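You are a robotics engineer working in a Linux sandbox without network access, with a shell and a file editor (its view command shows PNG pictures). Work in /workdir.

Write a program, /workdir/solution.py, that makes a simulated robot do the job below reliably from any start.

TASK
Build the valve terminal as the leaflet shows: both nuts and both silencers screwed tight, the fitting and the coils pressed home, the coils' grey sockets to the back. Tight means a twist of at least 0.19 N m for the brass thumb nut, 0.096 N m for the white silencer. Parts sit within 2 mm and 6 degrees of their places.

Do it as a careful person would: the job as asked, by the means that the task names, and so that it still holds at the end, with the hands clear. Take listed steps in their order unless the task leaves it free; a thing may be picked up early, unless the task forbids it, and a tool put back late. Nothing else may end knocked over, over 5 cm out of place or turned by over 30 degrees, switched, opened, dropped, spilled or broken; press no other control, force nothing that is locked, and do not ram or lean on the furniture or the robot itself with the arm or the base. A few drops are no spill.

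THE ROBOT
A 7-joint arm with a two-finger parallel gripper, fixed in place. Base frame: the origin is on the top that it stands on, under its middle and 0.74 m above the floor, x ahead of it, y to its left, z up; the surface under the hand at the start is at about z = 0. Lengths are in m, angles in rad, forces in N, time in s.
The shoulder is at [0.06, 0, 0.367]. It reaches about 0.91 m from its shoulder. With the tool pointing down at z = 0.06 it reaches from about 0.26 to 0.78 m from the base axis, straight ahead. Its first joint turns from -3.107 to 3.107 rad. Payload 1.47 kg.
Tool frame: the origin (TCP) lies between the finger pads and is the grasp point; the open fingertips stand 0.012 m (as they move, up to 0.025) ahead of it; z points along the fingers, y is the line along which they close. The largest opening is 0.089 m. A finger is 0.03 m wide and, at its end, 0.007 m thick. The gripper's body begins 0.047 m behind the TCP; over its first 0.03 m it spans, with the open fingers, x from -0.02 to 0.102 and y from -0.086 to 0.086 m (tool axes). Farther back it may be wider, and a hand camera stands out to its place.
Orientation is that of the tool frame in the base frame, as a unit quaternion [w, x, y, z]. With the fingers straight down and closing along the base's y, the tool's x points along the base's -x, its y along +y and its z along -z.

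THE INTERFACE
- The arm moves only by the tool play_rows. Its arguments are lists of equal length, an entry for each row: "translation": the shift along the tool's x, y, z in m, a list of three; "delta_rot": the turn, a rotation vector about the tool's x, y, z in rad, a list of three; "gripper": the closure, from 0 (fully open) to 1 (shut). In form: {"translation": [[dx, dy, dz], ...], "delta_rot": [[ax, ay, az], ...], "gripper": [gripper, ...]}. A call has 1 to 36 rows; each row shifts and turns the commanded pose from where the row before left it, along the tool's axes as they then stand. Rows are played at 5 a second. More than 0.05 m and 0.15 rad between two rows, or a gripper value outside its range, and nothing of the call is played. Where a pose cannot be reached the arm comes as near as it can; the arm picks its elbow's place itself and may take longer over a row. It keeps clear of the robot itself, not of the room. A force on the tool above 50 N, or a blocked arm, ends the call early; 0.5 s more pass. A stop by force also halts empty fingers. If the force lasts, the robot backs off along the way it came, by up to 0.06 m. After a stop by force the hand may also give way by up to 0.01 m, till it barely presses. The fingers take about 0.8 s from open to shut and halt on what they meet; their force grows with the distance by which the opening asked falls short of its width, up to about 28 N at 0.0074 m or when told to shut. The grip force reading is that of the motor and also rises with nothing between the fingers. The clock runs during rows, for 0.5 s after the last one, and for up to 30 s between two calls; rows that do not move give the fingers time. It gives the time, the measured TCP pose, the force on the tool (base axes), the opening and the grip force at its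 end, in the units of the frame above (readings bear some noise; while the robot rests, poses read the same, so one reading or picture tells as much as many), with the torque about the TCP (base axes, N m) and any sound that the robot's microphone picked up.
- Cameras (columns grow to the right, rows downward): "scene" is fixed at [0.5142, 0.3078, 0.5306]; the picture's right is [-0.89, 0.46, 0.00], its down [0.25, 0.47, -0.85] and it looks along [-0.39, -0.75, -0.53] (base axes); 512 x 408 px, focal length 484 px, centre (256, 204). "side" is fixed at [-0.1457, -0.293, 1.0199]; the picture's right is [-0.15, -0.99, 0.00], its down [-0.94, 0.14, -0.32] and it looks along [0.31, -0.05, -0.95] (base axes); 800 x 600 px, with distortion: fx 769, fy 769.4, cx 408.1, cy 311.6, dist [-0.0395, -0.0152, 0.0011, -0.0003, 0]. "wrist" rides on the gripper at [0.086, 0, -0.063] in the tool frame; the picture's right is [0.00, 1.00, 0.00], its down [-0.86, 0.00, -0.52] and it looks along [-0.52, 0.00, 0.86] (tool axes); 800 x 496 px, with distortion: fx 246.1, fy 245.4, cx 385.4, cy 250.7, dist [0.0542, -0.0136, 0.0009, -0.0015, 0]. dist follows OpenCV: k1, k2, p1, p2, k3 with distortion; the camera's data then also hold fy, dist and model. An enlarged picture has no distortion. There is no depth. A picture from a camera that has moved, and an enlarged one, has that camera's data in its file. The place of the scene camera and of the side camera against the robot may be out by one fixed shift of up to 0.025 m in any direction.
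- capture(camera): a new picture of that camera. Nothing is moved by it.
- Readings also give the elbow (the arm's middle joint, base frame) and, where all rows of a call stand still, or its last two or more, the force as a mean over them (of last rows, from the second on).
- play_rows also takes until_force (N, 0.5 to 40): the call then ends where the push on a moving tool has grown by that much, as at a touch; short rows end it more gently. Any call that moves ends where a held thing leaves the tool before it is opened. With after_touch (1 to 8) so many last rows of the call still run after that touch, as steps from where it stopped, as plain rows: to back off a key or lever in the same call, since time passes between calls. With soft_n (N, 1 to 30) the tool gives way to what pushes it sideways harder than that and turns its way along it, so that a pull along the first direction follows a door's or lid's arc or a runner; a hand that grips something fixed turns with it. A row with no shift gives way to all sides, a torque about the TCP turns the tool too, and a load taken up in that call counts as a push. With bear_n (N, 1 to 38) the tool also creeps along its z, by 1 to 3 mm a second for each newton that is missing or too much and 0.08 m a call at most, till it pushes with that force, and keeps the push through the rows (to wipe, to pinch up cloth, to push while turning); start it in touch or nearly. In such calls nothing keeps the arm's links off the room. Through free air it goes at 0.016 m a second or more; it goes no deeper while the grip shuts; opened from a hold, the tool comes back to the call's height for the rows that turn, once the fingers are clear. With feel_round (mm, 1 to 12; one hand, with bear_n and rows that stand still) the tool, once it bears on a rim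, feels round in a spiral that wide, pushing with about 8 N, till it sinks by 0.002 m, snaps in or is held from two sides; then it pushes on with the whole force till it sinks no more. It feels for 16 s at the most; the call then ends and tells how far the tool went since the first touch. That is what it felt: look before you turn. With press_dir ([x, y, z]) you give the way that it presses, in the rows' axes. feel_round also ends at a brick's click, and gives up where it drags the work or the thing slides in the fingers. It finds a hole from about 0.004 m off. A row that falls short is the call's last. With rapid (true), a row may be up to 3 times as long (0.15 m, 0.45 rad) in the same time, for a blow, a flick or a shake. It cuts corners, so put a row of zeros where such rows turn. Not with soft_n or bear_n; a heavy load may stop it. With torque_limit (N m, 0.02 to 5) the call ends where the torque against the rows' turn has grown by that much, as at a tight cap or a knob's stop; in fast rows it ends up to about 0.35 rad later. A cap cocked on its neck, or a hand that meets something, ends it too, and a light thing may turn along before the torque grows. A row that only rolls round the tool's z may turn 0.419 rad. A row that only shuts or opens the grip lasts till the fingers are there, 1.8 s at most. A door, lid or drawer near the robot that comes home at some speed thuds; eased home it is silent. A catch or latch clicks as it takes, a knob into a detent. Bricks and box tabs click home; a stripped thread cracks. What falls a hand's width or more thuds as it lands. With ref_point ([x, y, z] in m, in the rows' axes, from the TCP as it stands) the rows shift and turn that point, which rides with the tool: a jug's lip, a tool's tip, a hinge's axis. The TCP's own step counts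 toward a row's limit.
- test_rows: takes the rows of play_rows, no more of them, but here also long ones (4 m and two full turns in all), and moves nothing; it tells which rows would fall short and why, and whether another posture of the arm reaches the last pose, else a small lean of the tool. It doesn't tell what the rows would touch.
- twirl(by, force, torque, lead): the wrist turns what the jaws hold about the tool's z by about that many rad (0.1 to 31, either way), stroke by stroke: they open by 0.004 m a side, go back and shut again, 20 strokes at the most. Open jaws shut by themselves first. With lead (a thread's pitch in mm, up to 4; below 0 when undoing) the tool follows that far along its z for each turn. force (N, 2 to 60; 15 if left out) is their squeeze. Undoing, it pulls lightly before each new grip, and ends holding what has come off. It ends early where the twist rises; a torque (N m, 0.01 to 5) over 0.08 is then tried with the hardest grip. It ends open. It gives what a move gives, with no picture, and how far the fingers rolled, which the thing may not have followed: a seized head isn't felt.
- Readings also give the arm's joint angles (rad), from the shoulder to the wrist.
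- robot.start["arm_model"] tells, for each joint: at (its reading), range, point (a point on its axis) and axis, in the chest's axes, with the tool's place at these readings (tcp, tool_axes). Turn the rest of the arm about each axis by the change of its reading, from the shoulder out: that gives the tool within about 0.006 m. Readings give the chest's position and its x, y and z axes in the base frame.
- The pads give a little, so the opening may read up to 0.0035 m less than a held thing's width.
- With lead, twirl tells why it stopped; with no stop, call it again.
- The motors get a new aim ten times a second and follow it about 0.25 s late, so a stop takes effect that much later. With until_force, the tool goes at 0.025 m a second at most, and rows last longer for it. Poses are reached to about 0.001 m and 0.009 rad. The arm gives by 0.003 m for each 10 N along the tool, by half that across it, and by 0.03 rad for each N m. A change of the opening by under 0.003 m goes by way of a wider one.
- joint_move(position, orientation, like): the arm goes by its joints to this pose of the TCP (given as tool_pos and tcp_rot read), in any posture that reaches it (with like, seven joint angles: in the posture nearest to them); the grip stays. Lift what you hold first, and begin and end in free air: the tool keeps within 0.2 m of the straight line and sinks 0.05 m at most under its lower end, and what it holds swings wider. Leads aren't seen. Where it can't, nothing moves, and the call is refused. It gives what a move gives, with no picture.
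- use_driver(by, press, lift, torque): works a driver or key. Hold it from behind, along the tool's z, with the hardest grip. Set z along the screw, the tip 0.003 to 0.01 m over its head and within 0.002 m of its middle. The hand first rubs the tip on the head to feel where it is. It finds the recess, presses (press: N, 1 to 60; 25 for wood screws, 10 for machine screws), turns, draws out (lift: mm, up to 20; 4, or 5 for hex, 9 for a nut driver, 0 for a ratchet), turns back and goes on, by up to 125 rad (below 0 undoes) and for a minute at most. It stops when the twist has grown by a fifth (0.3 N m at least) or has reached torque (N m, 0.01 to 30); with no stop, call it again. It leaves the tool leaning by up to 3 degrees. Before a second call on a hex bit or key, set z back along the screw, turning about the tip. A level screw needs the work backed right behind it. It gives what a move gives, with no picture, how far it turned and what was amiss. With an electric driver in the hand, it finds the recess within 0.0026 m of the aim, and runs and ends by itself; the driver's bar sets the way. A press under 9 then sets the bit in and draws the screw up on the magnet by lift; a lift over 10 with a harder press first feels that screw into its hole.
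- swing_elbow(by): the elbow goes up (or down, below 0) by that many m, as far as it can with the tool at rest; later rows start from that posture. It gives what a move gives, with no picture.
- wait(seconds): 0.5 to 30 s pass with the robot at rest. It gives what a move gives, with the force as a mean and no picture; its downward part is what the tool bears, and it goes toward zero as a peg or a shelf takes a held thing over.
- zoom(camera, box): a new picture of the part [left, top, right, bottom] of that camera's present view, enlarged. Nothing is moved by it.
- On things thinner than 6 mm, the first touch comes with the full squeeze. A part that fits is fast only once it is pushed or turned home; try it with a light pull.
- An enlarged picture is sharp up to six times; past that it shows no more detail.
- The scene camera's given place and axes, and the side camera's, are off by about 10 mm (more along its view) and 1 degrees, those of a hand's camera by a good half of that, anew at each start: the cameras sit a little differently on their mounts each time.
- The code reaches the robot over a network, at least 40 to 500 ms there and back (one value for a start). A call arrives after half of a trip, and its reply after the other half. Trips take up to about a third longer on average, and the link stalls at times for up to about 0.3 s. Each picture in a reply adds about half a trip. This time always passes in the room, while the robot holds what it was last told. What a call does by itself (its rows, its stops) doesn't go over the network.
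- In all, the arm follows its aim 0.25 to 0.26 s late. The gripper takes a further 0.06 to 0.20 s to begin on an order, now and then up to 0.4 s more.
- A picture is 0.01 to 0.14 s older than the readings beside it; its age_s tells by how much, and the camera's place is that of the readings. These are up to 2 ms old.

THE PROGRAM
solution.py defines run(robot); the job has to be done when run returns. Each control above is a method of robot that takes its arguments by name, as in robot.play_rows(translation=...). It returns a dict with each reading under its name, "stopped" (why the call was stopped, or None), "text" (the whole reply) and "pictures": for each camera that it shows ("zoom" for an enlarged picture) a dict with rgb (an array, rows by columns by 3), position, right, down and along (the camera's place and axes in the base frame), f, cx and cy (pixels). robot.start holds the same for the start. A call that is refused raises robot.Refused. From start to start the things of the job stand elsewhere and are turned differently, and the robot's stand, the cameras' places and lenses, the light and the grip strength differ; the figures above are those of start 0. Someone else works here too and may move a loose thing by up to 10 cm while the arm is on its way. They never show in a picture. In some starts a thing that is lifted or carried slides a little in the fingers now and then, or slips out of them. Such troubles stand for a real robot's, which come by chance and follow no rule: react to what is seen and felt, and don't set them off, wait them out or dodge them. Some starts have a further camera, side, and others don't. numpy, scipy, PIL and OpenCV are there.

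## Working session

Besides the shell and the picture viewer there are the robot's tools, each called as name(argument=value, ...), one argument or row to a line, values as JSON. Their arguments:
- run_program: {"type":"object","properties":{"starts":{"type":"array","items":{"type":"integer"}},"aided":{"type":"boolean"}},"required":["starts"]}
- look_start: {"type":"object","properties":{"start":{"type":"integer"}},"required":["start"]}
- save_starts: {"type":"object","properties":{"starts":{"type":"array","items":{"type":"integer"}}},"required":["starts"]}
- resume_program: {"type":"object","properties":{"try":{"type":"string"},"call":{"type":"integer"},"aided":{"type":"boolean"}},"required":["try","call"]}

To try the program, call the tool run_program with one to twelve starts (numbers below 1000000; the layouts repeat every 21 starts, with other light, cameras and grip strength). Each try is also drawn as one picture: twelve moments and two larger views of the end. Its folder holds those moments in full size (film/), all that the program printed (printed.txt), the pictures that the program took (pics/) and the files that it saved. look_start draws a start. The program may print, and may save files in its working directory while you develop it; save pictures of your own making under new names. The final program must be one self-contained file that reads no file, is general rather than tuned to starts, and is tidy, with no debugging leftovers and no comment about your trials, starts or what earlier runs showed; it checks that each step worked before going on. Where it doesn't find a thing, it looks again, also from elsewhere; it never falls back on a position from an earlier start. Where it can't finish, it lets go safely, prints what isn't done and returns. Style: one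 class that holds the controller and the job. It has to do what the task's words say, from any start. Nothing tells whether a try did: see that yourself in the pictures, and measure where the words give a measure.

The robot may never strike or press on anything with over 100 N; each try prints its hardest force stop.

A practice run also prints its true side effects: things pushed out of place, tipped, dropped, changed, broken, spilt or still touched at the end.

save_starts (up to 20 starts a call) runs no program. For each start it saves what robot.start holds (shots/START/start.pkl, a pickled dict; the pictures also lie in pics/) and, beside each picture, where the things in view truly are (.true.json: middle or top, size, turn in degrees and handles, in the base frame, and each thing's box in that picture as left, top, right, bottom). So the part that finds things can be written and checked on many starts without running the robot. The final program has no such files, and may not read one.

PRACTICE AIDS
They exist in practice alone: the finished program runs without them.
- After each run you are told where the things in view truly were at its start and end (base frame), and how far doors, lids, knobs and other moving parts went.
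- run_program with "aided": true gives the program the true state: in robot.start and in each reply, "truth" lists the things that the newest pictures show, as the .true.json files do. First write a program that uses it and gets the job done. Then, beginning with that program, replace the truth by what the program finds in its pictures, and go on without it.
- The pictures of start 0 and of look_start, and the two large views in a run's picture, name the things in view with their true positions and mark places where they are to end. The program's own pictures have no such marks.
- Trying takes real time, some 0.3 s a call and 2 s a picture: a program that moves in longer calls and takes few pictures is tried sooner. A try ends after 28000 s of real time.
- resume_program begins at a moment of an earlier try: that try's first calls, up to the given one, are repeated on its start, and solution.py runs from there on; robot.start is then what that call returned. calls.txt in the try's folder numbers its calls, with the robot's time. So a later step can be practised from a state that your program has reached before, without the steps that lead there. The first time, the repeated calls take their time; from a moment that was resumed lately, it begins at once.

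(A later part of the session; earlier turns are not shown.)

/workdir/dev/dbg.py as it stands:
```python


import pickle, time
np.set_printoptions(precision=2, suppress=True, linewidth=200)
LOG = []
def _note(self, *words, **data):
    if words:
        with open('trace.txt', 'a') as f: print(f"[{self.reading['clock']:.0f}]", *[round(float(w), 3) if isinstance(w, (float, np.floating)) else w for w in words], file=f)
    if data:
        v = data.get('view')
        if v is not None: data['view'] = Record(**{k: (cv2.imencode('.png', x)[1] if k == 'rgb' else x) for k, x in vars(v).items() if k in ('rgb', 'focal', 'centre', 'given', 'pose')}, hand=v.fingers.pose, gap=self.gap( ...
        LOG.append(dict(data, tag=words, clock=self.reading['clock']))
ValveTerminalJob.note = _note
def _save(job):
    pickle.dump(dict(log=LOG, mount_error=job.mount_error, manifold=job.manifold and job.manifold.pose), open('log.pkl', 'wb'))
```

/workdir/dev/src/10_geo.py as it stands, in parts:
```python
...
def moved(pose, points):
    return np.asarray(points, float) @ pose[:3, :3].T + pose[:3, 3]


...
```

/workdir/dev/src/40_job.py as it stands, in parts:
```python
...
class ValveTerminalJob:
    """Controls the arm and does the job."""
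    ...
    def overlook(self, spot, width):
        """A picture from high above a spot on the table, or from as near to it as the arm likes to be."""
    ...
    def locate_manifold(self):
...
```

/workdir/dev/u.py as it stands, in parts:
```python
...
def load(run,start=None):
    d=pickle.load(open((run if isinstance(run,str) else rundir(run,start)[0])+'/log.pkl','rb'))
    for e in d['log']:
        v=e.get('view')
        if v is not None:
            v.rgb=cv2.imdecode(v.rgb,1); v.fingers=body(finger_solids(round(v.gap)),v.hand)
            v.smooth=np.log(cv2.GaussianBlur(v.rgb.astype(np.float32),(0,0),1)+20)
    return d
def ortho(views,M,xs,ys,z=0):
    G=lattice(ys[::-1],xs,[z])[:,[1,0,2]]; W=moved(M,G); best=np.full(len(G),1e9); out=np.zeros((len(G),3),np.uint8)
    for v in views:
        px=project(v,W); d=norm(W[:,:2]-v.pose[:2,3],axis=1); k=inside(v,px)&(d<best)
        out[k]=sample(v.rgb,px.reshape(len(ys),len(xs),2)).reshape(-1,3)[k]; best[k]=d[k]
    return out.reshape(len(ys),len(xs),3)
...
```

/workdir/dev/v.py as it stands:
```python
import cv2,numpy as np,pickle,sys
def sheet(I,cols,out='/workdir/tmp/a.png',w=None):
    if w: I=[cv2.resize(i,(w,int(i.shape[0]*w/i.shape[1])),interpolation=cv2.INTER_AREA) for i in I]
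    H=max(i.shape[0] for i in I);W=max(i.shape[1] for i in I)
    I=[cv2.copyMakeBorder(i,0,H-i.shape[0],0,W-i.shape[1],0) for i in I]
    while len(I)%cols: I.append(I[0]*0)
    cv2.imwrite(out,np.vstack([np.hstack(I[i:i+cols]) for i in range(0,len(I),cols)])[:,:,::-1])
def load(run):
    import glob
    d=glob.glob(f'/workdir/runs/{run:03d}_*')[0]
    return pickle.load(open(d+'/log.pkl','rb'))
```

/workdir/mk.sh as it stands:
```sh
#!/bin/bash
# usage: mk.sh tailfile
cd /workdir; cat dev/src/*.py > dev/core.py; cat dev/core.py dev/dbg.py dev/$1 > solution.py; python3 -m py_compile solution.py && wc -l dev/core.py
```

View /workdir/tmp/a.png

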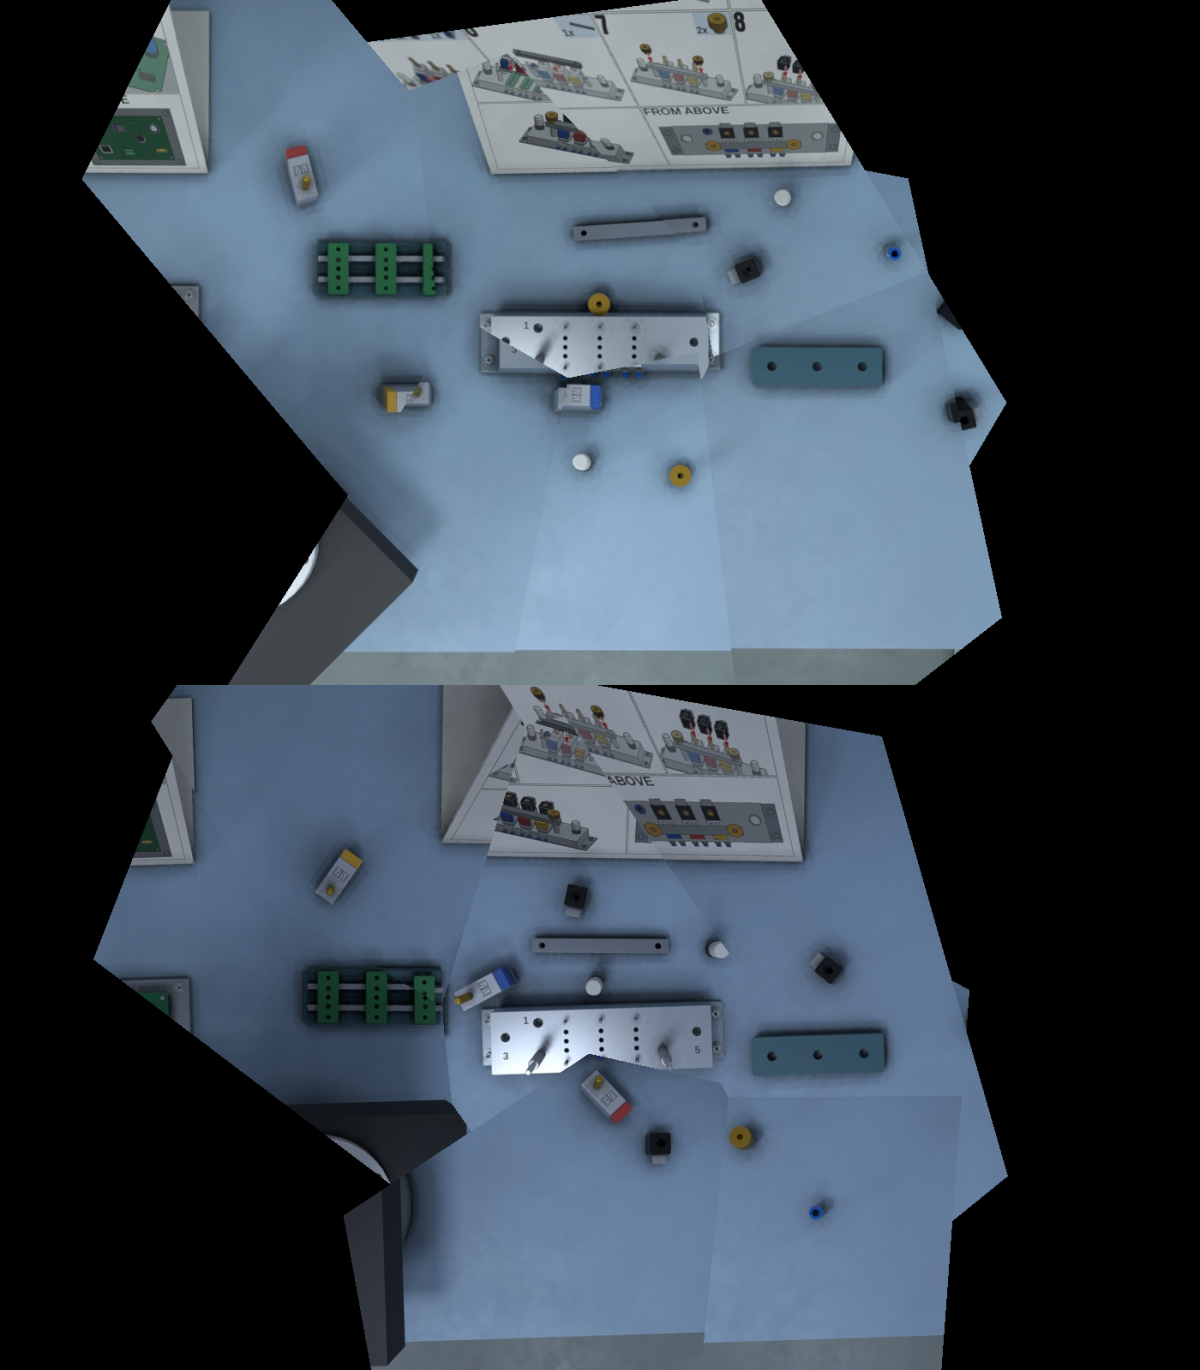

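```bash
cd /workdir; cat > dev/t_survey.py <<'E'
def run(robot):
    job = ValveTerminalJob(robot); t=time.time()
    try:
        job.locate_manifold()
        for x, y in ((-380,-120),(-380,140),(-130,140),(-130,-140),(130,-160),(130,130),(400,140),(400,-140)):
            view = job.overlook(moved(job.manifold.pose, (x, y, 0))[:2], 640)
            job.note('scan', x, y, view is not None, view=view)
    finally:
        _save(job); print('real', round(time.time()-t))
E
./mk.sh t_survey.py
```

```text
499 dev/core.py
```

run_program(
  starts=[1,3,4,5,11,12,14,16,17,19],
)

```text
start 1: the program ran to its end; ended at 49 s after 32 calls; force stops 0; side effects: none; picture: runs/016_start1/film.png
truly, at the start (base frame, m): green seal plate middle [0.252, 0.132, 0.018], turned -42.0 degrees; blue valve middle [0.351, 0.205, 0.029], turned -54.0 degrees; green seal plate middle [0.292, 0.096, 0.018], turned -42.0 degrees; red valve middle [0.249, -0.115, 0.029], turned -158.0 degrees; green seal plate middle [0.332, 0.06, 0.018], turned -42.0 degrees; yellow valve middle [0.443, -0.283, 0.029], turned 97.0 degrees; clamp bar middle [0.509, 0.01, 0.006], turned 166.0 degrees; black solenoid coil middle [0.691, -0.144, 0.013], turned -33.0 degrees; black solenoid coil middle [0.789, -0.318, 0.013], turned -31.0 degrees; black solenoid coil middle [0.7, -0.227, 0.013], turned 176.0 degrees; brass thumb nut middle [0.78, -0.207, 0.011], turned 23.0 degrees; brass thumb nut middle [0.469, -0.442, 0.011], turned -5.0 degrees; white silencer middle [0.611, -0.128, 0.022], turned 144.0 degrees; white silencer middle [0.51, -0.249, 0.022], turned 103.0 degrees; blue supply fitting middle [0.835, -0.276, 0.014], turned 49.0 degrees; seal rest middle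 [0.292, 0.096, 0.008], turned -42.0 degrees
truly, at the end (base frame, m): green seal plate middle [0.252, 0.132, 0.018], turned -42.0 degrees; blue valve middle [0.351, 0.205, 0.029], turned -54.0 degrees; green seal plate middle [0.292, 0.096, 0.018], turned -42.0 degrees; red valve middle [0.249, -0.115, 0.029], turned -158.0 degrees; green seal plate middle [0.332, 0.06, 0.018], turned -42.0 degrees; yellow valve middle [0.443, -0.283, 0.029], turned 97.0 degrees; clamp bar middle [0.509, 0.01, 0.006], turned 166.0 degrees; black solenoid coil middle [0.691, -0.144, 0.013], turned -33.0 degrees; black solenoid coil middle [0.789, -0.318, 0.013], turned -31.0 degrees; black solenoid coil middle [0.7, -0.227, 0.013], turned 176.0 degrees; brass thumb nut middle [0.78, -0.207, 0.011], turned 23.0 degrees; brass thumb nut middle [0.469, -0.442, 0.011], turned -5.0 degrees; white silencer middle [0.611, -0.128, 0.022], turned 144.0 degrees; white silencer middle [0.51, -0.249, 0.022], turned 103.0 degrees; blue supply fitting middle [0.835, -0.276, 0.014], turned 49.0 degrees; fitting holder middle [0.614, -0.302, 0.007], turned -45.0 degrees
real 72

start 3: the program ran to its end; ended at 57 s after 32 calls; force stops 0; side effects: none; picture: runs/016_start3/film.png
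truly, at the start (base frame, m): green seal plate middle [0.373, 0.14, 0.018], turned -33.0 degrees; blue valve middle [0.407, -0.204, 0.029], turned 34.0 degrees; green seal plate middle [0.418, 0.11, 0.018], turned -33.0 degrees; red valve middle [0.301, 0.074, 0.029], turned -142.0 degrees; green seal plate middle [0.463, 0.081, 0.018], turned -33.0 degrees; yellow valve middle [0.324, -0.17, 0.029], turned -55.0 degrees; clamp bar middle [0.263, -0.059, 0.006], turned -103.0 degrees; black solenoid coil middle [0.755, -0.342, 0.013], turned 7.0 degrees; black solenoid coil middle [0.621, -0.095, 0.013], turned -176.0 degrees; black solenoid coil middle [0.653, -0.222, 0.013], turned 88.0 degrees; brass thumb nut middle [0.744, -0.24, 0.011], turned -122.0 degrees; brass thumb nut middle [0.52, -0.487, 0.011], turned -169.0 degrees; white silencer middle [0.568, -0.252, 0.026], turned 142.0 degrees; white silencer middle [0.579, -0.159, 0.022], turned -56.0 degrees; blue supply fitting middle [0.492, -0.264, 0.014], turned 74.0 degrees; seal rest middle [0.418, 0.11, 0.008], turned -33.0 degrees
truly, at the end (base frame, m): green seal plate middle [0.373, 0.14, 0.018], turned -33.0 degrees; blue valve middle [0.407, -0.204, 0.029], turned 34.0 degrees; green seal plate middle [0.418, 0.11, 0.018], turned -33.0 degrees; red valve middle [0.301, 0.074, 0.029], turned -142.0 degrees; green seal plate middle [0.463, 0.081, 0.018], turned -33.0 degrees; yellow valve middle [0.324, -0.17, 0.029], turned -55.0 degrees; clamp bar middle [0.263, -0.059, 0.006], turned -103.0 degrees; black solenoid coil middle [0.755, -0.342, 0.013], turned 7.0 degrees; black solenoid coil middle [0.621, -0.095, 0.013], turned -176.0 degrees; black solenoid coil middle [0.653, -0.222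, 0.013], turned 88.0 degrees; brass thumb nut middle [0.744, -0.24, 0.011], turned -122.0 degrees; brass thumb nut middle [0.52, -0.487, 0.011], turned -169.0 degrees; white silencer middle [0.568, -0.252, 0.026], turned 142.0 degrees; white silencer middle [0.579, -0.159, 0.022], turned -56.0 degrees; blue supply fitting middle [0.492, -0.264, 0.014], turned 74.0 degrees; fitting holder middle [0.649, -0.337, 0.007], turned -45.0 degrees
real 87

start 4: the program ran to its end; ended at 95 s after 52 calls; force stops 0; side effects: none; picture: runs/016_start4/film.png
truly, at the start (base frame, m): green seal plate middle [0.302, 0.078, 0.018], turned -48.0 degrees; blue valve middle [0.352, -0.236, 0.029], turned 115.0 degrees; green seal plate middle [0.338, 0.038, 0.018], turned -48.0 degrees; red valve middle [0.269, 0.167, 0.029], turned -179.0 degrees; green seal plate middle [0.374, -0.003, 0.018], turned -48.0 degrees; yellow valve middle [0.336, -0.113, 0.029], turned -166.0 degrees; clamp bar middle [0.564, -0.023, 0.006], turned 141.0 degrees; black solenoid coil middle [0.522, -0.343, 0.013], turned -15.0 degrees; black solenoid coil middle [0.492, -0.292, 0.013], turned -8.0 degrees; black solenoid coil middle [0.652, -0.495, 0.013], turned 94.0 degrees; brass thumb nut middle [0.419, -0.278, 0.011], turned -126.0 degrees; brass thumb nut middle [0.632, -0.164, 0.011], turned -99.0 degrees; white silencer middle [0.72, -0.499, 0.022], turned -114.0 degrees; white silencer middle [0.584, -0.402, 0.022], turned 28.0 degrees; blue supply fitting middle [0.594, -0.284, 0.018], turned -82.0 degrees
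truly, at the end (base frame, m): green seal plate middle [0.302, 0.078, 0.018], turned -48.0 degrees; blue valve middle [0.352, -0.236, 0.029], turned 115.0 degrees; green seal plate middle [0.338, 0.038, 0.018], turned -48.0 degrees; red valve middle [0.269, 0.167, 0.029], turned -179.0 degrees; green seal plate middle [0.374, -0.003, 0.018], turned -48.0 degrees; yellow valve middle [0.336, -0.113, 0.029], turned -166.0 degrees; clamp bar middle [0.564, -0.023, 0.006], turned 141.0 degrees; black solenoid coil middle [0.522, -0.343, 0.013], turned -15.0 degrees; black solenoid coil middle [0.492, -0.292, 0.013], turned -8.0 degrees; black solenoid coil middle [0.652, -0.495, 0.013], turned 94.0 degrees; brass thumb nut middle [0.419, -0.278, 0.011], turned -126.0 degrees; brass thumb nut middle [0.632, -0.164, 0.011], turned -99.0 degrees; white silencer middle [0.72, -0.499, 0.022], turned -114.0 degrees; white silencer middle [0.584, -0.402, 0.022], turned 28.0 degrees; blue supply fitting middle [0.594, -0.284, 0.018], turned -82.0 degrees; fitting holder middle [0.684, -0.373, 0.007], turned -45.0 degrees
real 113

start 5: the program ran to its end; ended at 63 s after 31 calls; force stops 1, the hardest at 50 N; side effects: none; picture: runs/016_start5/film.png
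truly, at the start (base frame, m): green seal plate middle [0.637, 0.361, 0.018], turned -117.0 degrees; blue valve middle [0.819, 0.229, 0.029], turned -122.0 degrees; green seal plate middle [0.612, 0.313, 0.018], turned -117.0 degrees; red valve middle [0.309, 0.326, 0.029], turned -39.0 degrees; green seal plate middle [0.587, 0.265, 0.018], turned -117.0 degrees; yellow valve middle [0.712, 0.206, 0.029], turned 81.0 degrees; clamp bar middle [0.52, 0.136, 0.006], turned 48.0 degrees; black solenoid coil middle [0.268, -0.235, 0.013], turned -15.0 degrees; black solenoid coil middle [0.227, 0.193, 0.013], turned 159.0 degrees; black solenoid coil middle [0.192, -0.264, 0.013], turned 134.0 degrees; brass thumb nut middle [0.324, 0.198, 0.011], turned -71.0 degrees; brass thumb nut middle [0.107, -0.182, 0.011], turned 28.0 degrees; white silencer middle [0.376, -0.044, 0.022], turned -42.0 degrees; white silencer middle [0.306, -0.059, 0.022], turned -96.0 degrees; blue supply fitting middle [0.171, 0.049, 0.014], turned -103.0 degrees; seal rest middle [0.612, 0.313, 0.008], turned -117.0 degrees
truly, at the end (base frame, m): green seal plate middle [0.637, 0.361, 0.018], turned -117.0 degrees; blue valve middle [0.819, 0.229, 0.029], turned -122.0 degrees; green seal plate middle [0.612, 0.313, 0.018], turned -117.0 degrees; red valve middle [0.309, 0.326, 0.029], turned -39.0 degrees; green seal plate middle [0.587, 0.265, 0.018], turned -117.0 degrees; yellow valve middle [0.712, 0.206, 0.029], turned 81.0 degrees; clamp bar middle [0.52, 0.136, 0.006], turned 48.0 degrees; black solenoid coil middle [0.268, -0.235, 0.013], turned -15.0 degrees; black solenoid coil middle [0.227, 0.193, 0.013], turned 159.0 degrees; black solenoid coil middle [0.192, -0.264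, 0.013], turned 134.0 degrees; brass thumb nut middle [0.324, 0.198, 0.011], turned -71.0 degrees; brass thumb nut middle [0.107, -0.182, 0.011], turned 28.0 degrees; white silencer middle [0.376, -0.044, 0.022], turned -42.0 degrees; white silencer middle [0.306, -0.059, 0.022], turned -96.0 degrees; blue supply fitting middle [0.171, 0.049, 0.014], turned -103.0 degrees
real 83

start 11: the program ran to its end; ended at 57 s after 32 calls; force stops 0; side effects: none; picture: runs/016_start11/film.png
truly, at the start (base frame, m): green seal plate middle [0.314, 0.035, 0.018], turned -72.0 degrees; blue valve middle [0.061, -0.165, 0.029], turned -53.0 degrees; green seal plate middle [0.331, -0.016, 0.018], turned -72.0 degrees; red valve middle [0.175, -0.162, 0.029], turned -39.0 degrees; green seal plate middle [0.347, -0.067, 0.018], turned -72.0 degrees; yellow valve middle [0.189, -0.048, 0.029], turned 174.0 degrees; clamp bar middle [0.15, -0.319, 0.006], turned -117.0 degrees; black solenoid coil middle [0.428, -0.514, 0.013], turned -76.0 degrees; black solenoid coil middle [0.35, -0.476, 0.013], turned 141.0 degrees; black solenoid coil middle [0.006, -0.509, 0.013], turned 57.0 degrees; brass thumb nut middle [0.375, -0.137, 0.011], turned 78.0 degrees; brass thumb nut middle [0.409, -0.456, 0.011], turned -63.0 degrees; white silencer middle [0.288, -0.561, 0.01], turned -72.0 degrees; white silencer middle [0.327, -0.348, 0.022], turned 1.0 degrees; blue supply fitting middle [0.06, -0.522, 0.014], turned -27.0 degrees; fitting holder middle [0.22, -0.565, 0.007], turned -88.0 degrees
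truly, at the end (base frame, m): green seal plate middle [0.314, 0.035, 0.018], turned -72.0 degrees; blue valve middle [0.061, -0.165, 0.029], turned -53.0 degrees; green seal plate middle [0.331, -0.016, 0.018], turned -72.0 degrees; red valve middle [0.175, -0.162, 0.029], turned -39.0 degrees; green seal plate middle [0.347, -0.067, 0.018], turned -72.0 degrees; yellow valve middle [0.189, -0.048, 0.029], turned 174.0 degrees; clamp bar middle [0.15, -0.319, 0.006], turned -117.0 degrees; black solenoid coil middle [0.428, -0.514, 0.013], turned -76.0 degrees; black solenoid coil middle [0.35, -0.476, 0.013], turned 141.0 degrees; black solenoid coil middle [0.006, -0.509, 0.013], turned 57.0 degrees; brass thumb nut middle [0.375, -0.137, 0.011], turned 78.0 degrees; brass thumb nut middle [0.409, -0.456, 0.011], turned -63.0 degrees; white silencer middle [0.288, -0.561, 0.01], turned -72.0 degrees; white silencer middle [0.327, -0.348, 0.022], turned 1.0 degrees; blue supply fitting middle [0.06, -0.522, 0.014], turned -27.0 degrees; fitting holder middle [0.22, -0.565, 0.007], turned -88.0 degrees
real 81

start 12: the program ran to its end; ended at 48 s after 32 calls; force stops 0; side effects: none; picture: runs/016_start12/film.png
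truly, at the start (base frame, m): green seal plate middle [0.21, 0.053, 0.018], turned -33.0 degrees; blue valve middle [0.515, -0.08, 0.029], turned -151.0 degrees; green seal plate middle [0.255, 0.023, 0.018], turned -33.0 degrees; red valve middle [0.357, 0.228, 0.029], turned 106.0 degrees; green seal plate middle [0.3, -0.007, 0.018], turned -33.0 degrees; yellow valve middle [0.415, 0.007, 0.029], turned -171.0 degrees; clamp bar middle [0.593, -0.204, 0.006], turned -26.0 degrees; black solenoid coil middle [0.413, -0.279, 0.013], turned 69.0 degrees; black solenoid coil middle [0.471, -0.461, 0.013], turned 44.0 degrees; black solenoid coil middle [0.665, -0.542, 0.013], turned 45.0 degrees; brass thumb nut middle [0.73, -0.284, 0.011], turned 164.0 degrees; brass thumb nut middle [0.635, -0.487, 0.011], turned -168.0 degrees; white silencer middle [0.382, -0.222, 0.022], turned -152.0 degrees; white silencer middle [0.372, -0.341, 0.022], turned 47.0 degrees; blue supply fitting middle [0.653, -0.154, 0.014], turned -25.0 degrees; seal rest middle [0.255, 0.023, 0.008], turned -33.0 degrees
truly, at the end (base frame, m): green seal plate middle [0.21, 0.053, 0.018], turned -33.0 degrees; blue valve middle [0.515, -0.08, 0.029], turned -151.0 degrees; green seal plate middle [0.255, 0.023, 0.018], turned -33.0 degrees; red valve middle [0.357, 0.228, 0.029], turned 106.0 degrees; green seal plate middle [0.3, -0.007, 0.018], turned -33.0 degrees; yellow valve middle [0.415, 0.007, 0.029], turned -171.0 degrees; clamp bar middle [0.593, -0.204, 0.006], turned -26.0 degrees; black solenoid coil middle [0.413, -0.279, 0.013], turned 69.0 degrees; black solenoid coil middle [0.471, -0.461, 0.013], turned 44.0 degrees; black solenoid coil middle [0.665, -0.542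, 0.013], turned 45.0 degrees; brass thumb nut middle [0.73, -0.284, 0.011], turned 164.0 degrees; brass thumb nut middle [0.635, -0.487, 0.011], turned -168.0 degrees; white silencer middle [0.382, -0.222, 0.022], turned -152.0 degrees; white silencer middle [0.372, -0.341, 0.022], turned 47.0 degrees; blue supply fitting middle [0.653, -0.154, 0.014], turned -25.0 degrees; fitting holder middle [0.614, -0.373, 0.007], turned -45.0 degrees
real 49

start 14: the program ran to its end; ended at 66 s after 32 calls; force stops 0; side effects: none; picture: runs/016_start14/film.png
truly, at the start (base frame, m): green seal plate middle [0.325, 0.286, 0.018], turned -68.0 degrees; blue valve middle [0.268, 0.039, 0.029], turned 5.0 degrees; green seal plate middle [0.346, 0.236, 0.018], turned -68.0 degrees; red valve middle [0.225, 0.138, 0.029], turned -82.0 degrees; green seal plate middle [0.366, 0.186, 0.018], turned -68.0 degrees; yellow valve middle [0.419, -0.195, 0.029], turned 99.0 degrees; clamp bar middle [0.295, -0.091, 0.006], turned 121.0 degrees; black solenoid coil middle [0.654, -0.146, 0.013], turned -17.0 degrees; black solenoid coil middle [0.64, -0.213, 0.013], turned -147.0 degrees; black solenoid coil middle [0.448, -0.266, 0.013], turned -169.0 degrees; brass thumb nut middle [0.588, -0.018, 0.011], turned 123.0 degrees; brass thumb nut middle [0.484, 0.081, 0.011], turned -49.0 degrees; white silencer middle [0.682, -0.191, 0.022], turned -109.0 degrees; white silencer middle [0.512, -0.201, 0.015], turned 56.0 degrees; blue supply fitting middle [0.768, -0.296, 0.014], turned 90.0 degrees; seal rest middle [0.346, 0.236, 0.008], turned -68.0 degrees
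truly, at the end (base frame, m): green seal plate middle [0.325, 0.286, 0.018], turned -68.0 degrees; blue valve middle [0.268, 0.039, 0.029], turned 5.0 degrees; green seal plate middle [0.346, 0.236, 0.018], turned -68.0 degrees; red valve middle [0.225, 0.138, 0.029], turned -82.0 degrees; green seal plate middle [0.366, 0.186, 0.018], turned -68.0 degrees; yellow valve middle [0.419, -0.195, 0.029], turned 99.0 degrees; clamp bar middle [0.295, -0.091, 0.006], turned 121.0 degrees; black solenoid coil middle [0.654, -0.146, 0.013], turned -17.0 degrees; black solenoid coil middle [0.64, -0.213, 0.013], turned -147.0 degrees; black solenoid coil middle [0.448, -0.266, 0.013], turned -169.0 degrees; brass thumb nut middle [0.588, -0.018, 0.011], turned 123.0 degrees; brass thumb nut middle [0.484, 0.081, 0.011], turned -49.0 degrees; white silencer middle [0.682, -0.191, 0.022], turned -109.0 degrees; white silencer middle [0.512, -0.201, 0.015], turned 56.0 degrees; blue supply fitting middle [0.768, -0.296, 0.014], turned 90.0 degrees; fitting holder middle [0.578, -0.267, 0.007], turned -45.0 degrees
real 82

start 16: the program ran to its end; ended at 57 s after 34 calls; force stops 0; side effects: none; picture: runs/016_start16/film.png
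truly, at the start (base frame, m): green seal plate middle [0.206, 0.055, 0.018], turned -93.0 degrees; blue valve middle [0.37, 0.075, 0.029], turned -9.0 degrees; green seal plate middle [0.203, 0.001, 0.018], turned -93.0 degrees; red valve middle [0.047, -0.284, 0.029], turned -151.0 degrees; green seal plate middle [0.2, -0.053, 0.018], turned -93.0 degrees; yellow valve middle [0.088, -0.389, 0.029], turned -62.0 degrees; clamp bar middle [0.373, -0.193, 0.006], turned 89.0 degrees; black solenoid coil middle [0.254, -0.669, 0.013], turned 76.0 degrees; black solenoid coil middle [0.309, -0.645, 0.013], turned 136.0 degrees; black solenoid coil middle [0.048, -0.543, 0.013], turned -46.0 degrees; brass thumb nut middle [0.245, -0.468, 0.011], turned -36.0 degrees; brass thumb nut middle [0.296, -0.23, 0.011], turned 166.0 degrees; white silencer middle [0.105, -0.527, 0.022], turned -95.0 degrees; white silencer middle [0.297, -0.524, 0.022], turned 64.0 degrees; blue supply fitting middle [0.295, -0.352, 0.014], turned 97.0 degrees; fitting holder middle [0.17, -0.548, 0.007], turned -90.0 degrees
truly, at the end (base frame, m): green seal plate middle [0.206, 0.055, 0.018], turned -93.0 degrees; blue valve middle [0.37, 0.075, 0.029], turned -9.0 degrees; green seal plate middle [0.203, 0.001, 0.018], turned -93.0 degrees; red valve middle [0.047, -0.284, 0.029], turned -151.0 degrees; green seal plate middle [0.2, -0.053, 0.018], turned -93.0 degrees; yellow valve middle [0.088, -0.389, 0.029], turned -62.0 degrees; clamp bar middle [0.373, -0.193, 0.006], turned 89.0 degrees; black solenoid coil middle [0.254, -0.669, 0.013], turned 76.0 degrees; black solenoid coil middle [0.309, -0.645, 0.013], turned 136.0 degrees; black solenoid coil middle [0.048, -0.543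, 0.013], turned -46.0 degrees; brass thumb nut middle [0.245, -0.468, 0.011], turned -36.0 degrees; brass thumb nut middle [0.296, -0.23, 0.011], turned 166.0 degrees; white silencer middle [0.105, -0.527, 0.022], turned -95.0 degrees; white silencer middle [0.297, -0.524, 0.022], turned 64.0 degrees; blue supply fitting middle [0.295, -0.352, 0.014], turned 97.0 degrees; fitting holder middle [0.17, -0.548, 0.007], turned -90.0 degrees
real 60

start 17: the program crashed; ended at 373 s after 158 calls; force stops 0; side effects: none; picture: runs/016_start17/film.png
truly, at the start (base frame, m): green seal plate middle [0.312, 0.129, 0.018], turned -15.0 degrees; blue valve middle [0.303, 0.315, 0.029], turned 69.0 degrees; green seal plate middle [0.364, 0.115, 0.018], turned -15.0 degrees; red valve middle [0.38, -0.19, 0.029], turned -26.0 degrees; green seal plate middle [0.416, 0.101, 0.018], turned -15.0 degrees; yellow valve middle [0.184, -0.038, 0.029], turned 103.0 degrees; clamp bar middle [0.498, 0.012, 0.006], turned -104.0 degrees; black solenoid coil middle [0.733, -0.156, 0.013], turned 54.0 degrees; black solenoid coil middle [0.688, -0.276, 0.013], turned 52.0 degrees; black solenoid coil middle [0.718, -0.348, 0.013], turned 94.0 degrees; brass thumb nut middle [0.411, -0.265, 0.011], turned -42.0 degrees; brass thumb nut middle [0.8, -0.211, 0.011], turned -1.0 degrees; white silencer middle [0.626, -0.085, 0.022], turned 137.0 degrees; white silencer middle [0.617, -0.199, 0.022], turned 95.0 degrees; blue supply fitting middle [0.52, -0.362, 0.014], turned -109.0 degrees; seal rest middle [0.364, 0.115, 0.008], turned -15.0 degrees
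truly, at the end (base frame, m): green seal plate middle [0.312, 0.129, 0.018], turned -15.0 degrees; blue valve middle [0.303, 0.315, 0.029], turned 69.0 degrees; green seal plate middle [0.364, 0.115, 0.018], turned -15.0 degrees; red valve middle [0.38, -0.19, 0.029], turned -26.0 degrees; green seal plate middle [0.416, 0.101, 0.018], turned -15.0 degrees; yellow valve middle [0.184, -0.038, 0.029], turned 103.0 degrees; clamp bar middle [0.498, 0.012, 0.006], turned -104.0 degrees; black solenoid coil middle [0.733, -0.156, 0.013], turned 54.0 degrees; black solenoid coil middle [0.688, -0.276, 0.013], turned 52.0 degrees; black solenoid coil middle [0.718, -0.348, 0.013], turned 94.0 degrees; brass thumb nut middle [0.411, -0.265, 0.011], turned -42.0 degrees; brass thumb nut middle [0.8, -0.211, 0.011], turned -1.0 degrees; white silencer middle [0.626, -0.085, 0.022], turned 137.0 degrees; white silencer middle [0.617, -0.199, 0.022], turned 95.0 degrees; blue supply fitting middle [0.52, -0.362, 0.014], turned -109.0 degrees; leaflet middle [0.188, 0.581, 0.133], turned -45.0 degrees
real 374
Traceback (most recent call last):
  File "solution.py", line 518, in run
    job.locate_manifold()
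    ~~~~~~~~~~~~~~~~~~~^^
  File "solution.py", line 468, in locate_manifold
    raise RuntimeError('the manifold was not found')
RuntimeError: the manifold was not found

start 19: the program ran to its end; ended at 51 s after 32 calls; force stops 0; side effects: none; picture: runs/016_start19/film.png
truly, at the start (base frame, m): green seal plate middle [0.329, 0.113, 0.018], turned -44.0 degrees; blue valve middle [0.323, -0.215, 0.029], turned -42.0 degrees; green seal plate middle [0.367, 0.075, 0.018], turned -44.0 degrees; red valve middle [0.307, 0.265, 0.029], turned 83.0 degrees; green seal plate middle [0.406, 0.037, 0.018], turned -44.0 degrees; yellow valve middle [0.206, 0.052, 0.029], turned 173.0 degrees; clamp bar middle [0.51, -0.042, 0.006], turned -56.0 degrees; black solenoid coil middle [0.635, -0.17, 0.013], turned 4.0 degrees; black solenoid coil middle [0.511, -0.127, 0.013], turned -23.0 degrees; black solenoid coil middle [0.72, -0.149, 0.013], turned 6.0 degrees; brass thumb nut middle [0.709, -0.358, 0.011], turned -75.0 degrees; brass thumb nut middle [0.381, -0.228, 0.011], turned -82.0 degrees; white silencer middle [0.74, -0.304, 0.022], turned 17.0 degrees; white silencer middle [0.676, -0.441, 0.022], turned 165.0 degrees; blue supply fitting middle [0.645, -0.226, 0.014], turned 95.0 degrees; leaflet middle [0.584, 0.103, 0.133], turned -47.0 degrees
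truly, at the end (base frame, m): green seal plate middle [0.329, 0.113, 0.018], turned -44.0 degrees; blue valve middle [0.323, -0.215, 0.029], turned -42.0 degrees; green seal plate middle [0.367, 0.075, 0.018], turned -44.0 degrees; red valve middle [0.307, 0.265, 0.029], turned 83.0 degrees; green seal plate middle [0.406, 0.037, 0.018], turned -44.0 degrees; yellow valve middle [0.206, 0.052, 0.029], turned 173.0 degrees; clamp bar middle [0.51, -0.042, 0.006], turned -56.0 degrees; black solenoid coil middle [0.635, -0.17, 0.013], turned 4.0 degrees; black solenoid coil middle [0.511, -0.127, 0.013], turned -23.0 degrees; black solenoid coil middle [0.72, -0.149, 0.013], turned 6.0 degrees; brass thumb nut middle [0.709, -0.358, 0.011], turned -75.0 degrees; brass thumb nut middle [0.381, -0.228, 0.011], turned -82.0 degrees; white silencer middle [0.74, -0.304, 0.022], turned 17.0 degrees; white silencer middle [0.676, -0.441, 0.022], turned 165.0 degrees; blue supply fitting middle [0.645, -0.226, 0.014], turned 95.0 degrees; fitting holder middle [0.578, -0.337, 0.007], turned -45.0 degrees
real 80
```

```bash
cd /workdir; grep -h -E "mount|False" runs/016_*/trace.txt; cat > tmp/q.py <<'E'
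exec(open('/workdir/dev/u.py').read())
I=[]
for s in (1,3,4,5,11,12,14,16,17,19):
    d=load(16,s); V=[e['view'] for e in d['log'] if e['tag'][0]=='scan' and e['view']]
    o=ortho(V,d['manifold'],np.arange(-600,600,1.),np.arange(-330,310,1.)); cv2.putText(o,str(s),(10,620),0,1.5,(255,255,0),3); I.append(o)
sheet(I,2,w=900)
E
python3 tmp/q.py
```

```text
[29] mount [5.26 2.94 4.69] [-10.91  11.89   3.97] [ 454.99 -101.3 ] -0.783 0.19
[36] mount [-3.93 -0.91  8.36] [ -4.29  14.73 -13.76] [ 249.63 -293.67] -1.568 0.11
[25] mount [ -0.99  -1.49 -10.32] [ 3.97  3.99 -1.06] [ 453.62 -171.45] -0.784 0.119
[40] mount [ 1.59 -0.92 -2.78] [-4.07 -1.5  -3.99] [418.31 -64.63] -0.782 0.128
[33] mount [-2.83  2.85 -0.04] [10.35 -7.73  3.24] [ 199.89 -293.57] -1.573 0.121
[32] mount [ 3.37  3.81 -5.65] [ 2.69 -7.02  5.01] [ 419.04 -136.8 ] -0.784 0.143
[35] mount [-0.13  1.22 -7.32] [ 4.52 -7.52 -8.74] [ 488.94 -136.88] -0.785 0.114
[74] mount [-4.37 -0.57  5.49] [ -4.58  11.49 -10.62] [ 523.92 -171.63] -0.781 0.116
[41] mount [-2.68 -5.01 -3.34] [ 0.13 10.46  3.38] [394.27 112.34] -2.355 0.124
[63] scan 400 -140 FalseTraceback (most recent call last):
  File "/workdir/tmp/q.py", line 5, in <module>
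    o=ortho(V,d['manifold'],np.arange(-600,600,1.),np.arange(-330,310,1.)); cv2.putText(o,str(s),(10,620),0,1.5,(255,255,0),3); I.append(o)
  File "<string>", line 16, in ortho
  File "<string>", line 45, in moved
TypeError: 'NoneType' object is not subscriptable
```

View /workdir/tmp/a.png

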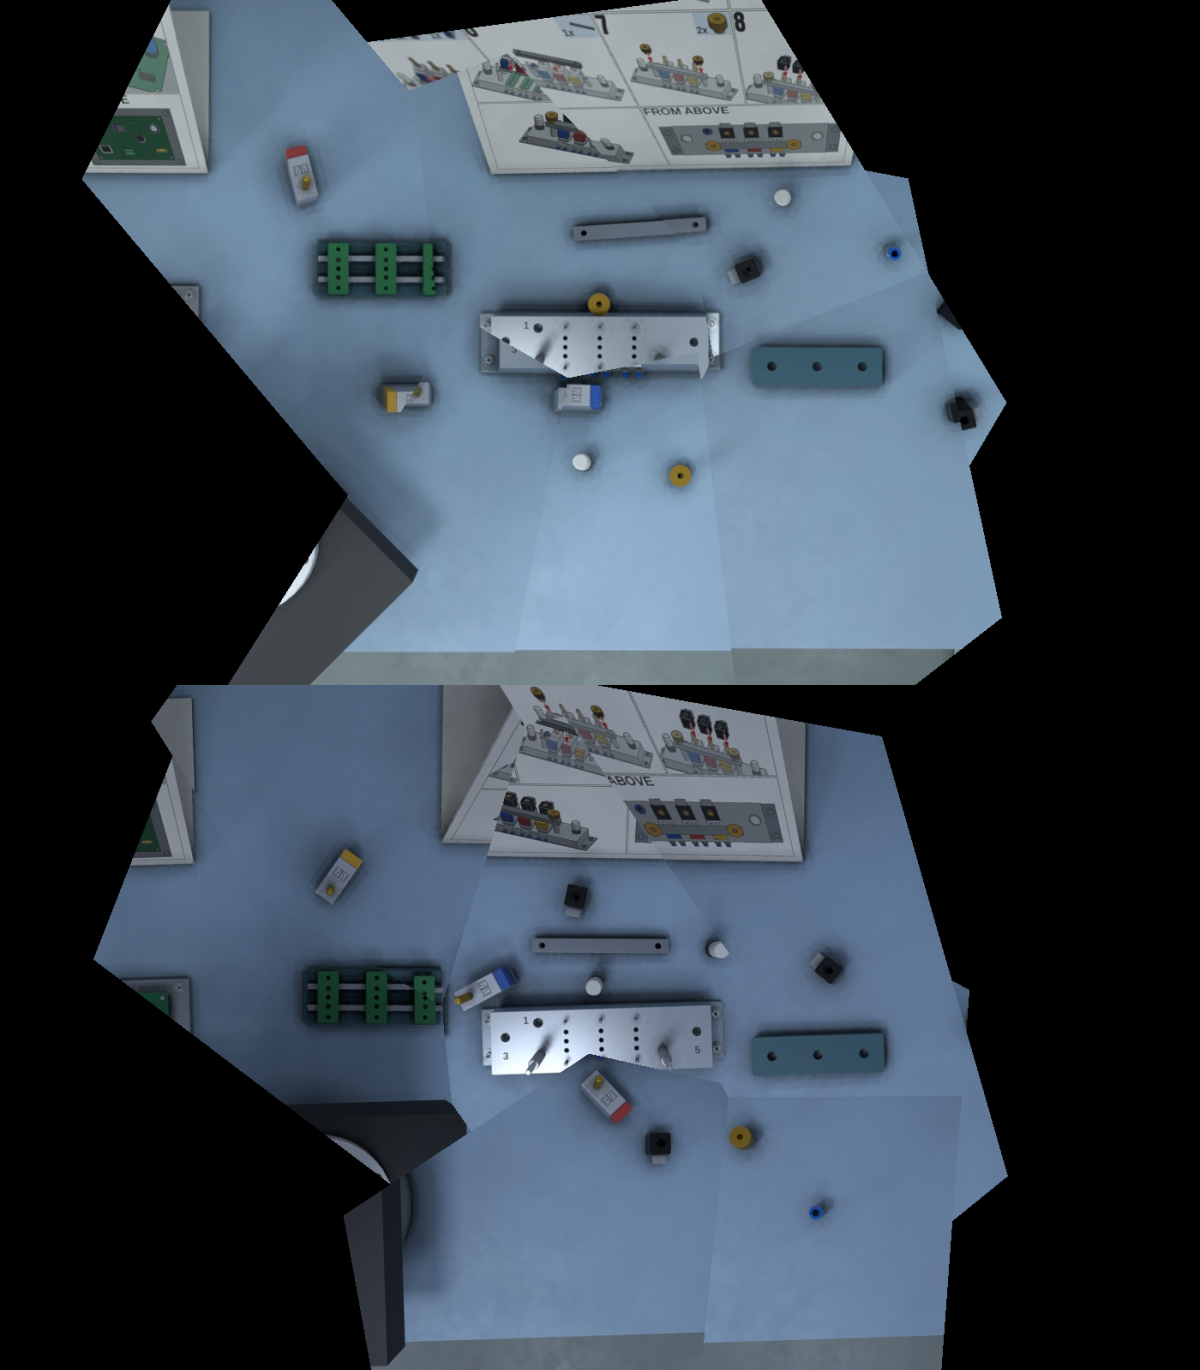

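```bash
cd /workdir; head -12 runs/016_start17/trace.txt; head -12 runs/016_start4/trace.txt; cat runs/016_start1/trace.txt | head -5; tail -3 runs/016_start5/calls.txt; ls runs/016_start17/pics | head -20 | tr '\n' ' '; ls runs/016_start5/film; cat > tmp/q.py <<'E'
exec(open('/workdir/dev/u.py').read())
F=sorted(glob.glob('runs/016_start17/pics/*zoom.png'))[:3]+sorted(glob.glob('runs/016_start4/pics/*zoom.png'))[:1]+sorted(glob.glob('runs/016_start5/film/*.png'))[-3:-1]
sheet([cv2.imread(f)[:,:,::-1] for f in F],2,w=640)
E
python3 tmp/q.py
```

```text
[15] cal -2.5 [ 449.16 -101.45   12.44] 0.702
[23] cal 0 [ 451.2  -110.28   12.47] 0.188
[32] cal 2.5 [458.04 -90.05  12.56] 0.248
[55] cal -2.5 [ 449.08 -101.52   12.12] 0.706
[61] cal 0 [ 450.85 -110.31   11.67] 0.202
[69] cal 2.5 [451.04 -96.64  13.34] 0.764
[86] cal -2.5 [ 449.01 -101.51   12.18] 0.714
[92] cal 0 [ 451.16 -110.22   12.09] 0.186
[99] cal 2.5 [457.98 -90.02  12.88] 0.248
[144] cal -2.5 [ 449.13 -101.62   12.38] 0.728
[151] cal 0 [ 451.04 -110.54   12.32] 0.186
[157] cal 2.5 [451.45 -96.77  13.53] 0.784
[59] cal -2.5 [ 519.52 -170.95    4.97] 0.767
[62] cal -1.25 [ 522.07 -174.56    4.42] 0.685
[65] cal 0 [ 526.15 -174.98    4.25] 0.881
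[68] cal 1.25 [ 527.76 -171.64    4.65] 0.896
[71] cal 2.5 [ 531.57 -160.39    5.12] 0.283
[74] mount [-4.37 -0.57  5.49] [ -4.58  11.49 -10.62] [ 523.92 -171.63] -0.781 0.116
[76] scan -380 -120 True
[78] scan -380 140 True
[82] scan -130 140 True
[85] scan -130 -140 True
[89] scan 130 -160 True
[91] scan 130 130 True
[15] cal -2.5 [ 458.26 -104.97    2.07] 0.208
[18] cal -1.25 [ 463.56 -107.46    0.68] 0.637
[21] cal 0 [ 455.68 -102.06   -2.72] 0.186
[23] cal 1.25 [451.98 -91.83   0.92] 0.808
[27] cal 2.5 [ 444.16 -100.61    3.23] 0.778
29 61.1 s joint_move
30 61.2 s zoom
31 62.7 s joint_move
000_scene.json 000_scene.png 000_side.json 000_side.png 000_wrist.json 000_wrist.png 004_zoom.json 004_zoom.png 007_zoom.json 007_zoom.png 009_zoom.json 009_zoom.png 012_zoom.json 012_zoom.png 014_zoom.json 014_zoom.png 017_zoom.json 017_zoom.png 019_zoom.json 019_zoom.png 00_0s.png
01_5s.png
02_14s.png
03_22s.png
04_30s.png
05_39s.png
06_39s.png
07_45s.png
08_50s.png
09_57s.png
10_63s.png
11_63s.png
```

View /workdir/tmp/a.png

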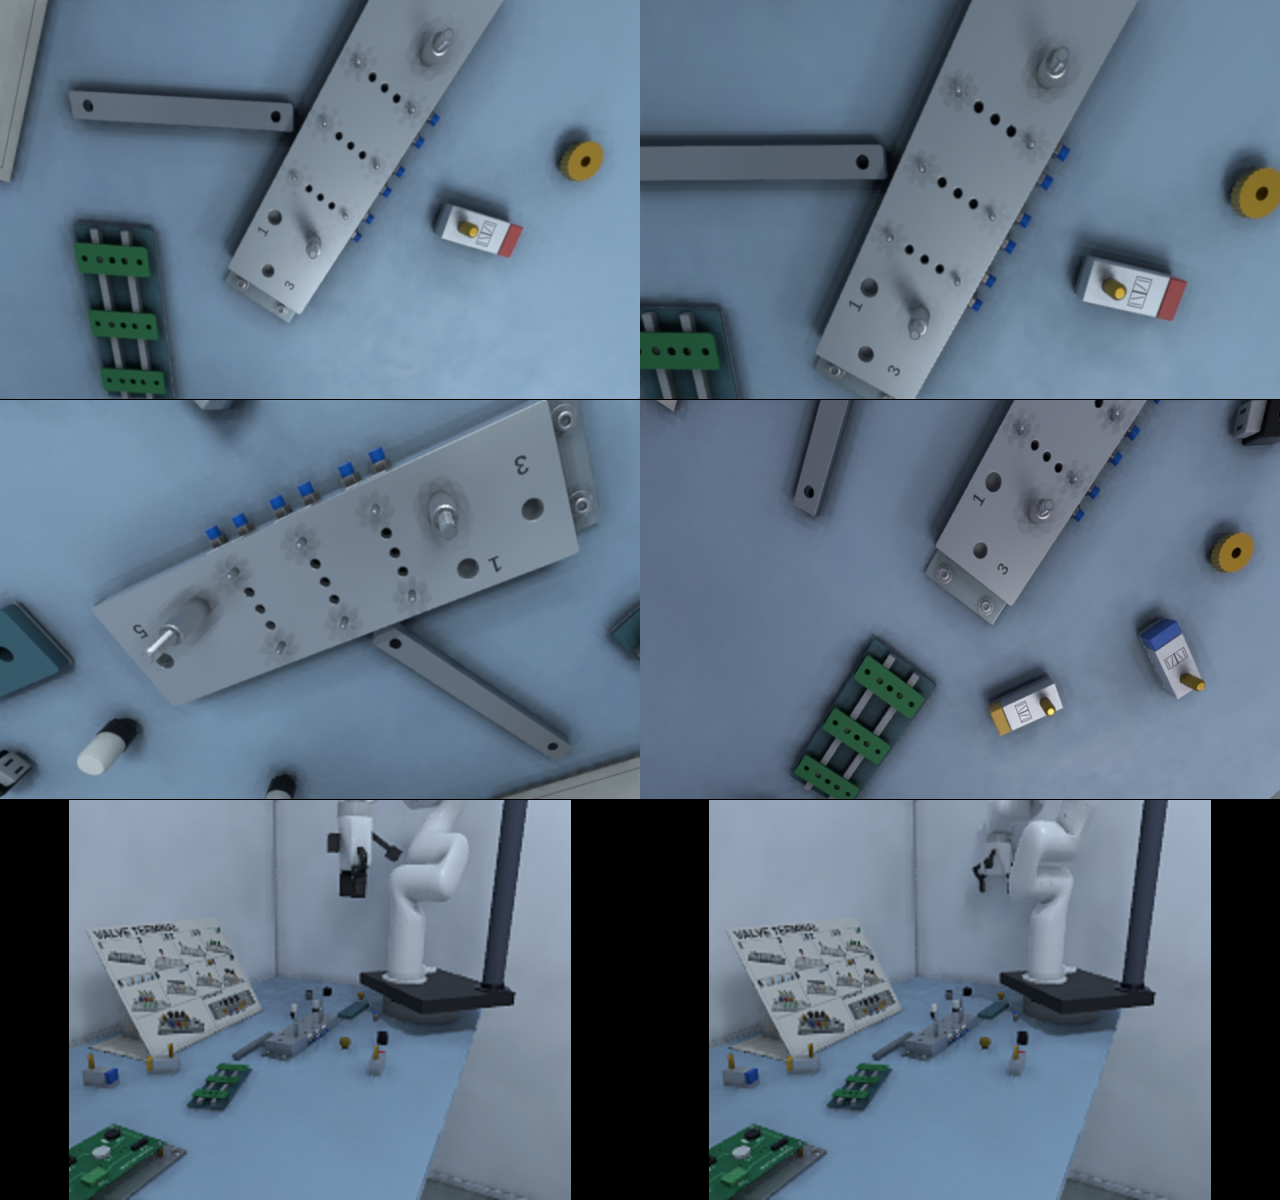

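```bash
cd /workdir; cat > tmp/q.py <<'E'
exec(open('/workdir/dev/u.py').read())
I=[]
for s in (1,3,4,5,11,12,14,16,19):
    d=load(16,s); V=[e['view'] for e in d['log'] if e['tag'][0]=='scan' and e['view']]
    o=ortho(V,d['manifold'],np.arange(-650,750,1.),np.arange(-380,380,1.)); cv2.putText(o,str(s),(10,740),0,1.5,(255,255,0),3); I.append(o)
sheet(I[1:],2,w=900)
E
python3 tmp/q.py
```

```text
(no output)
```

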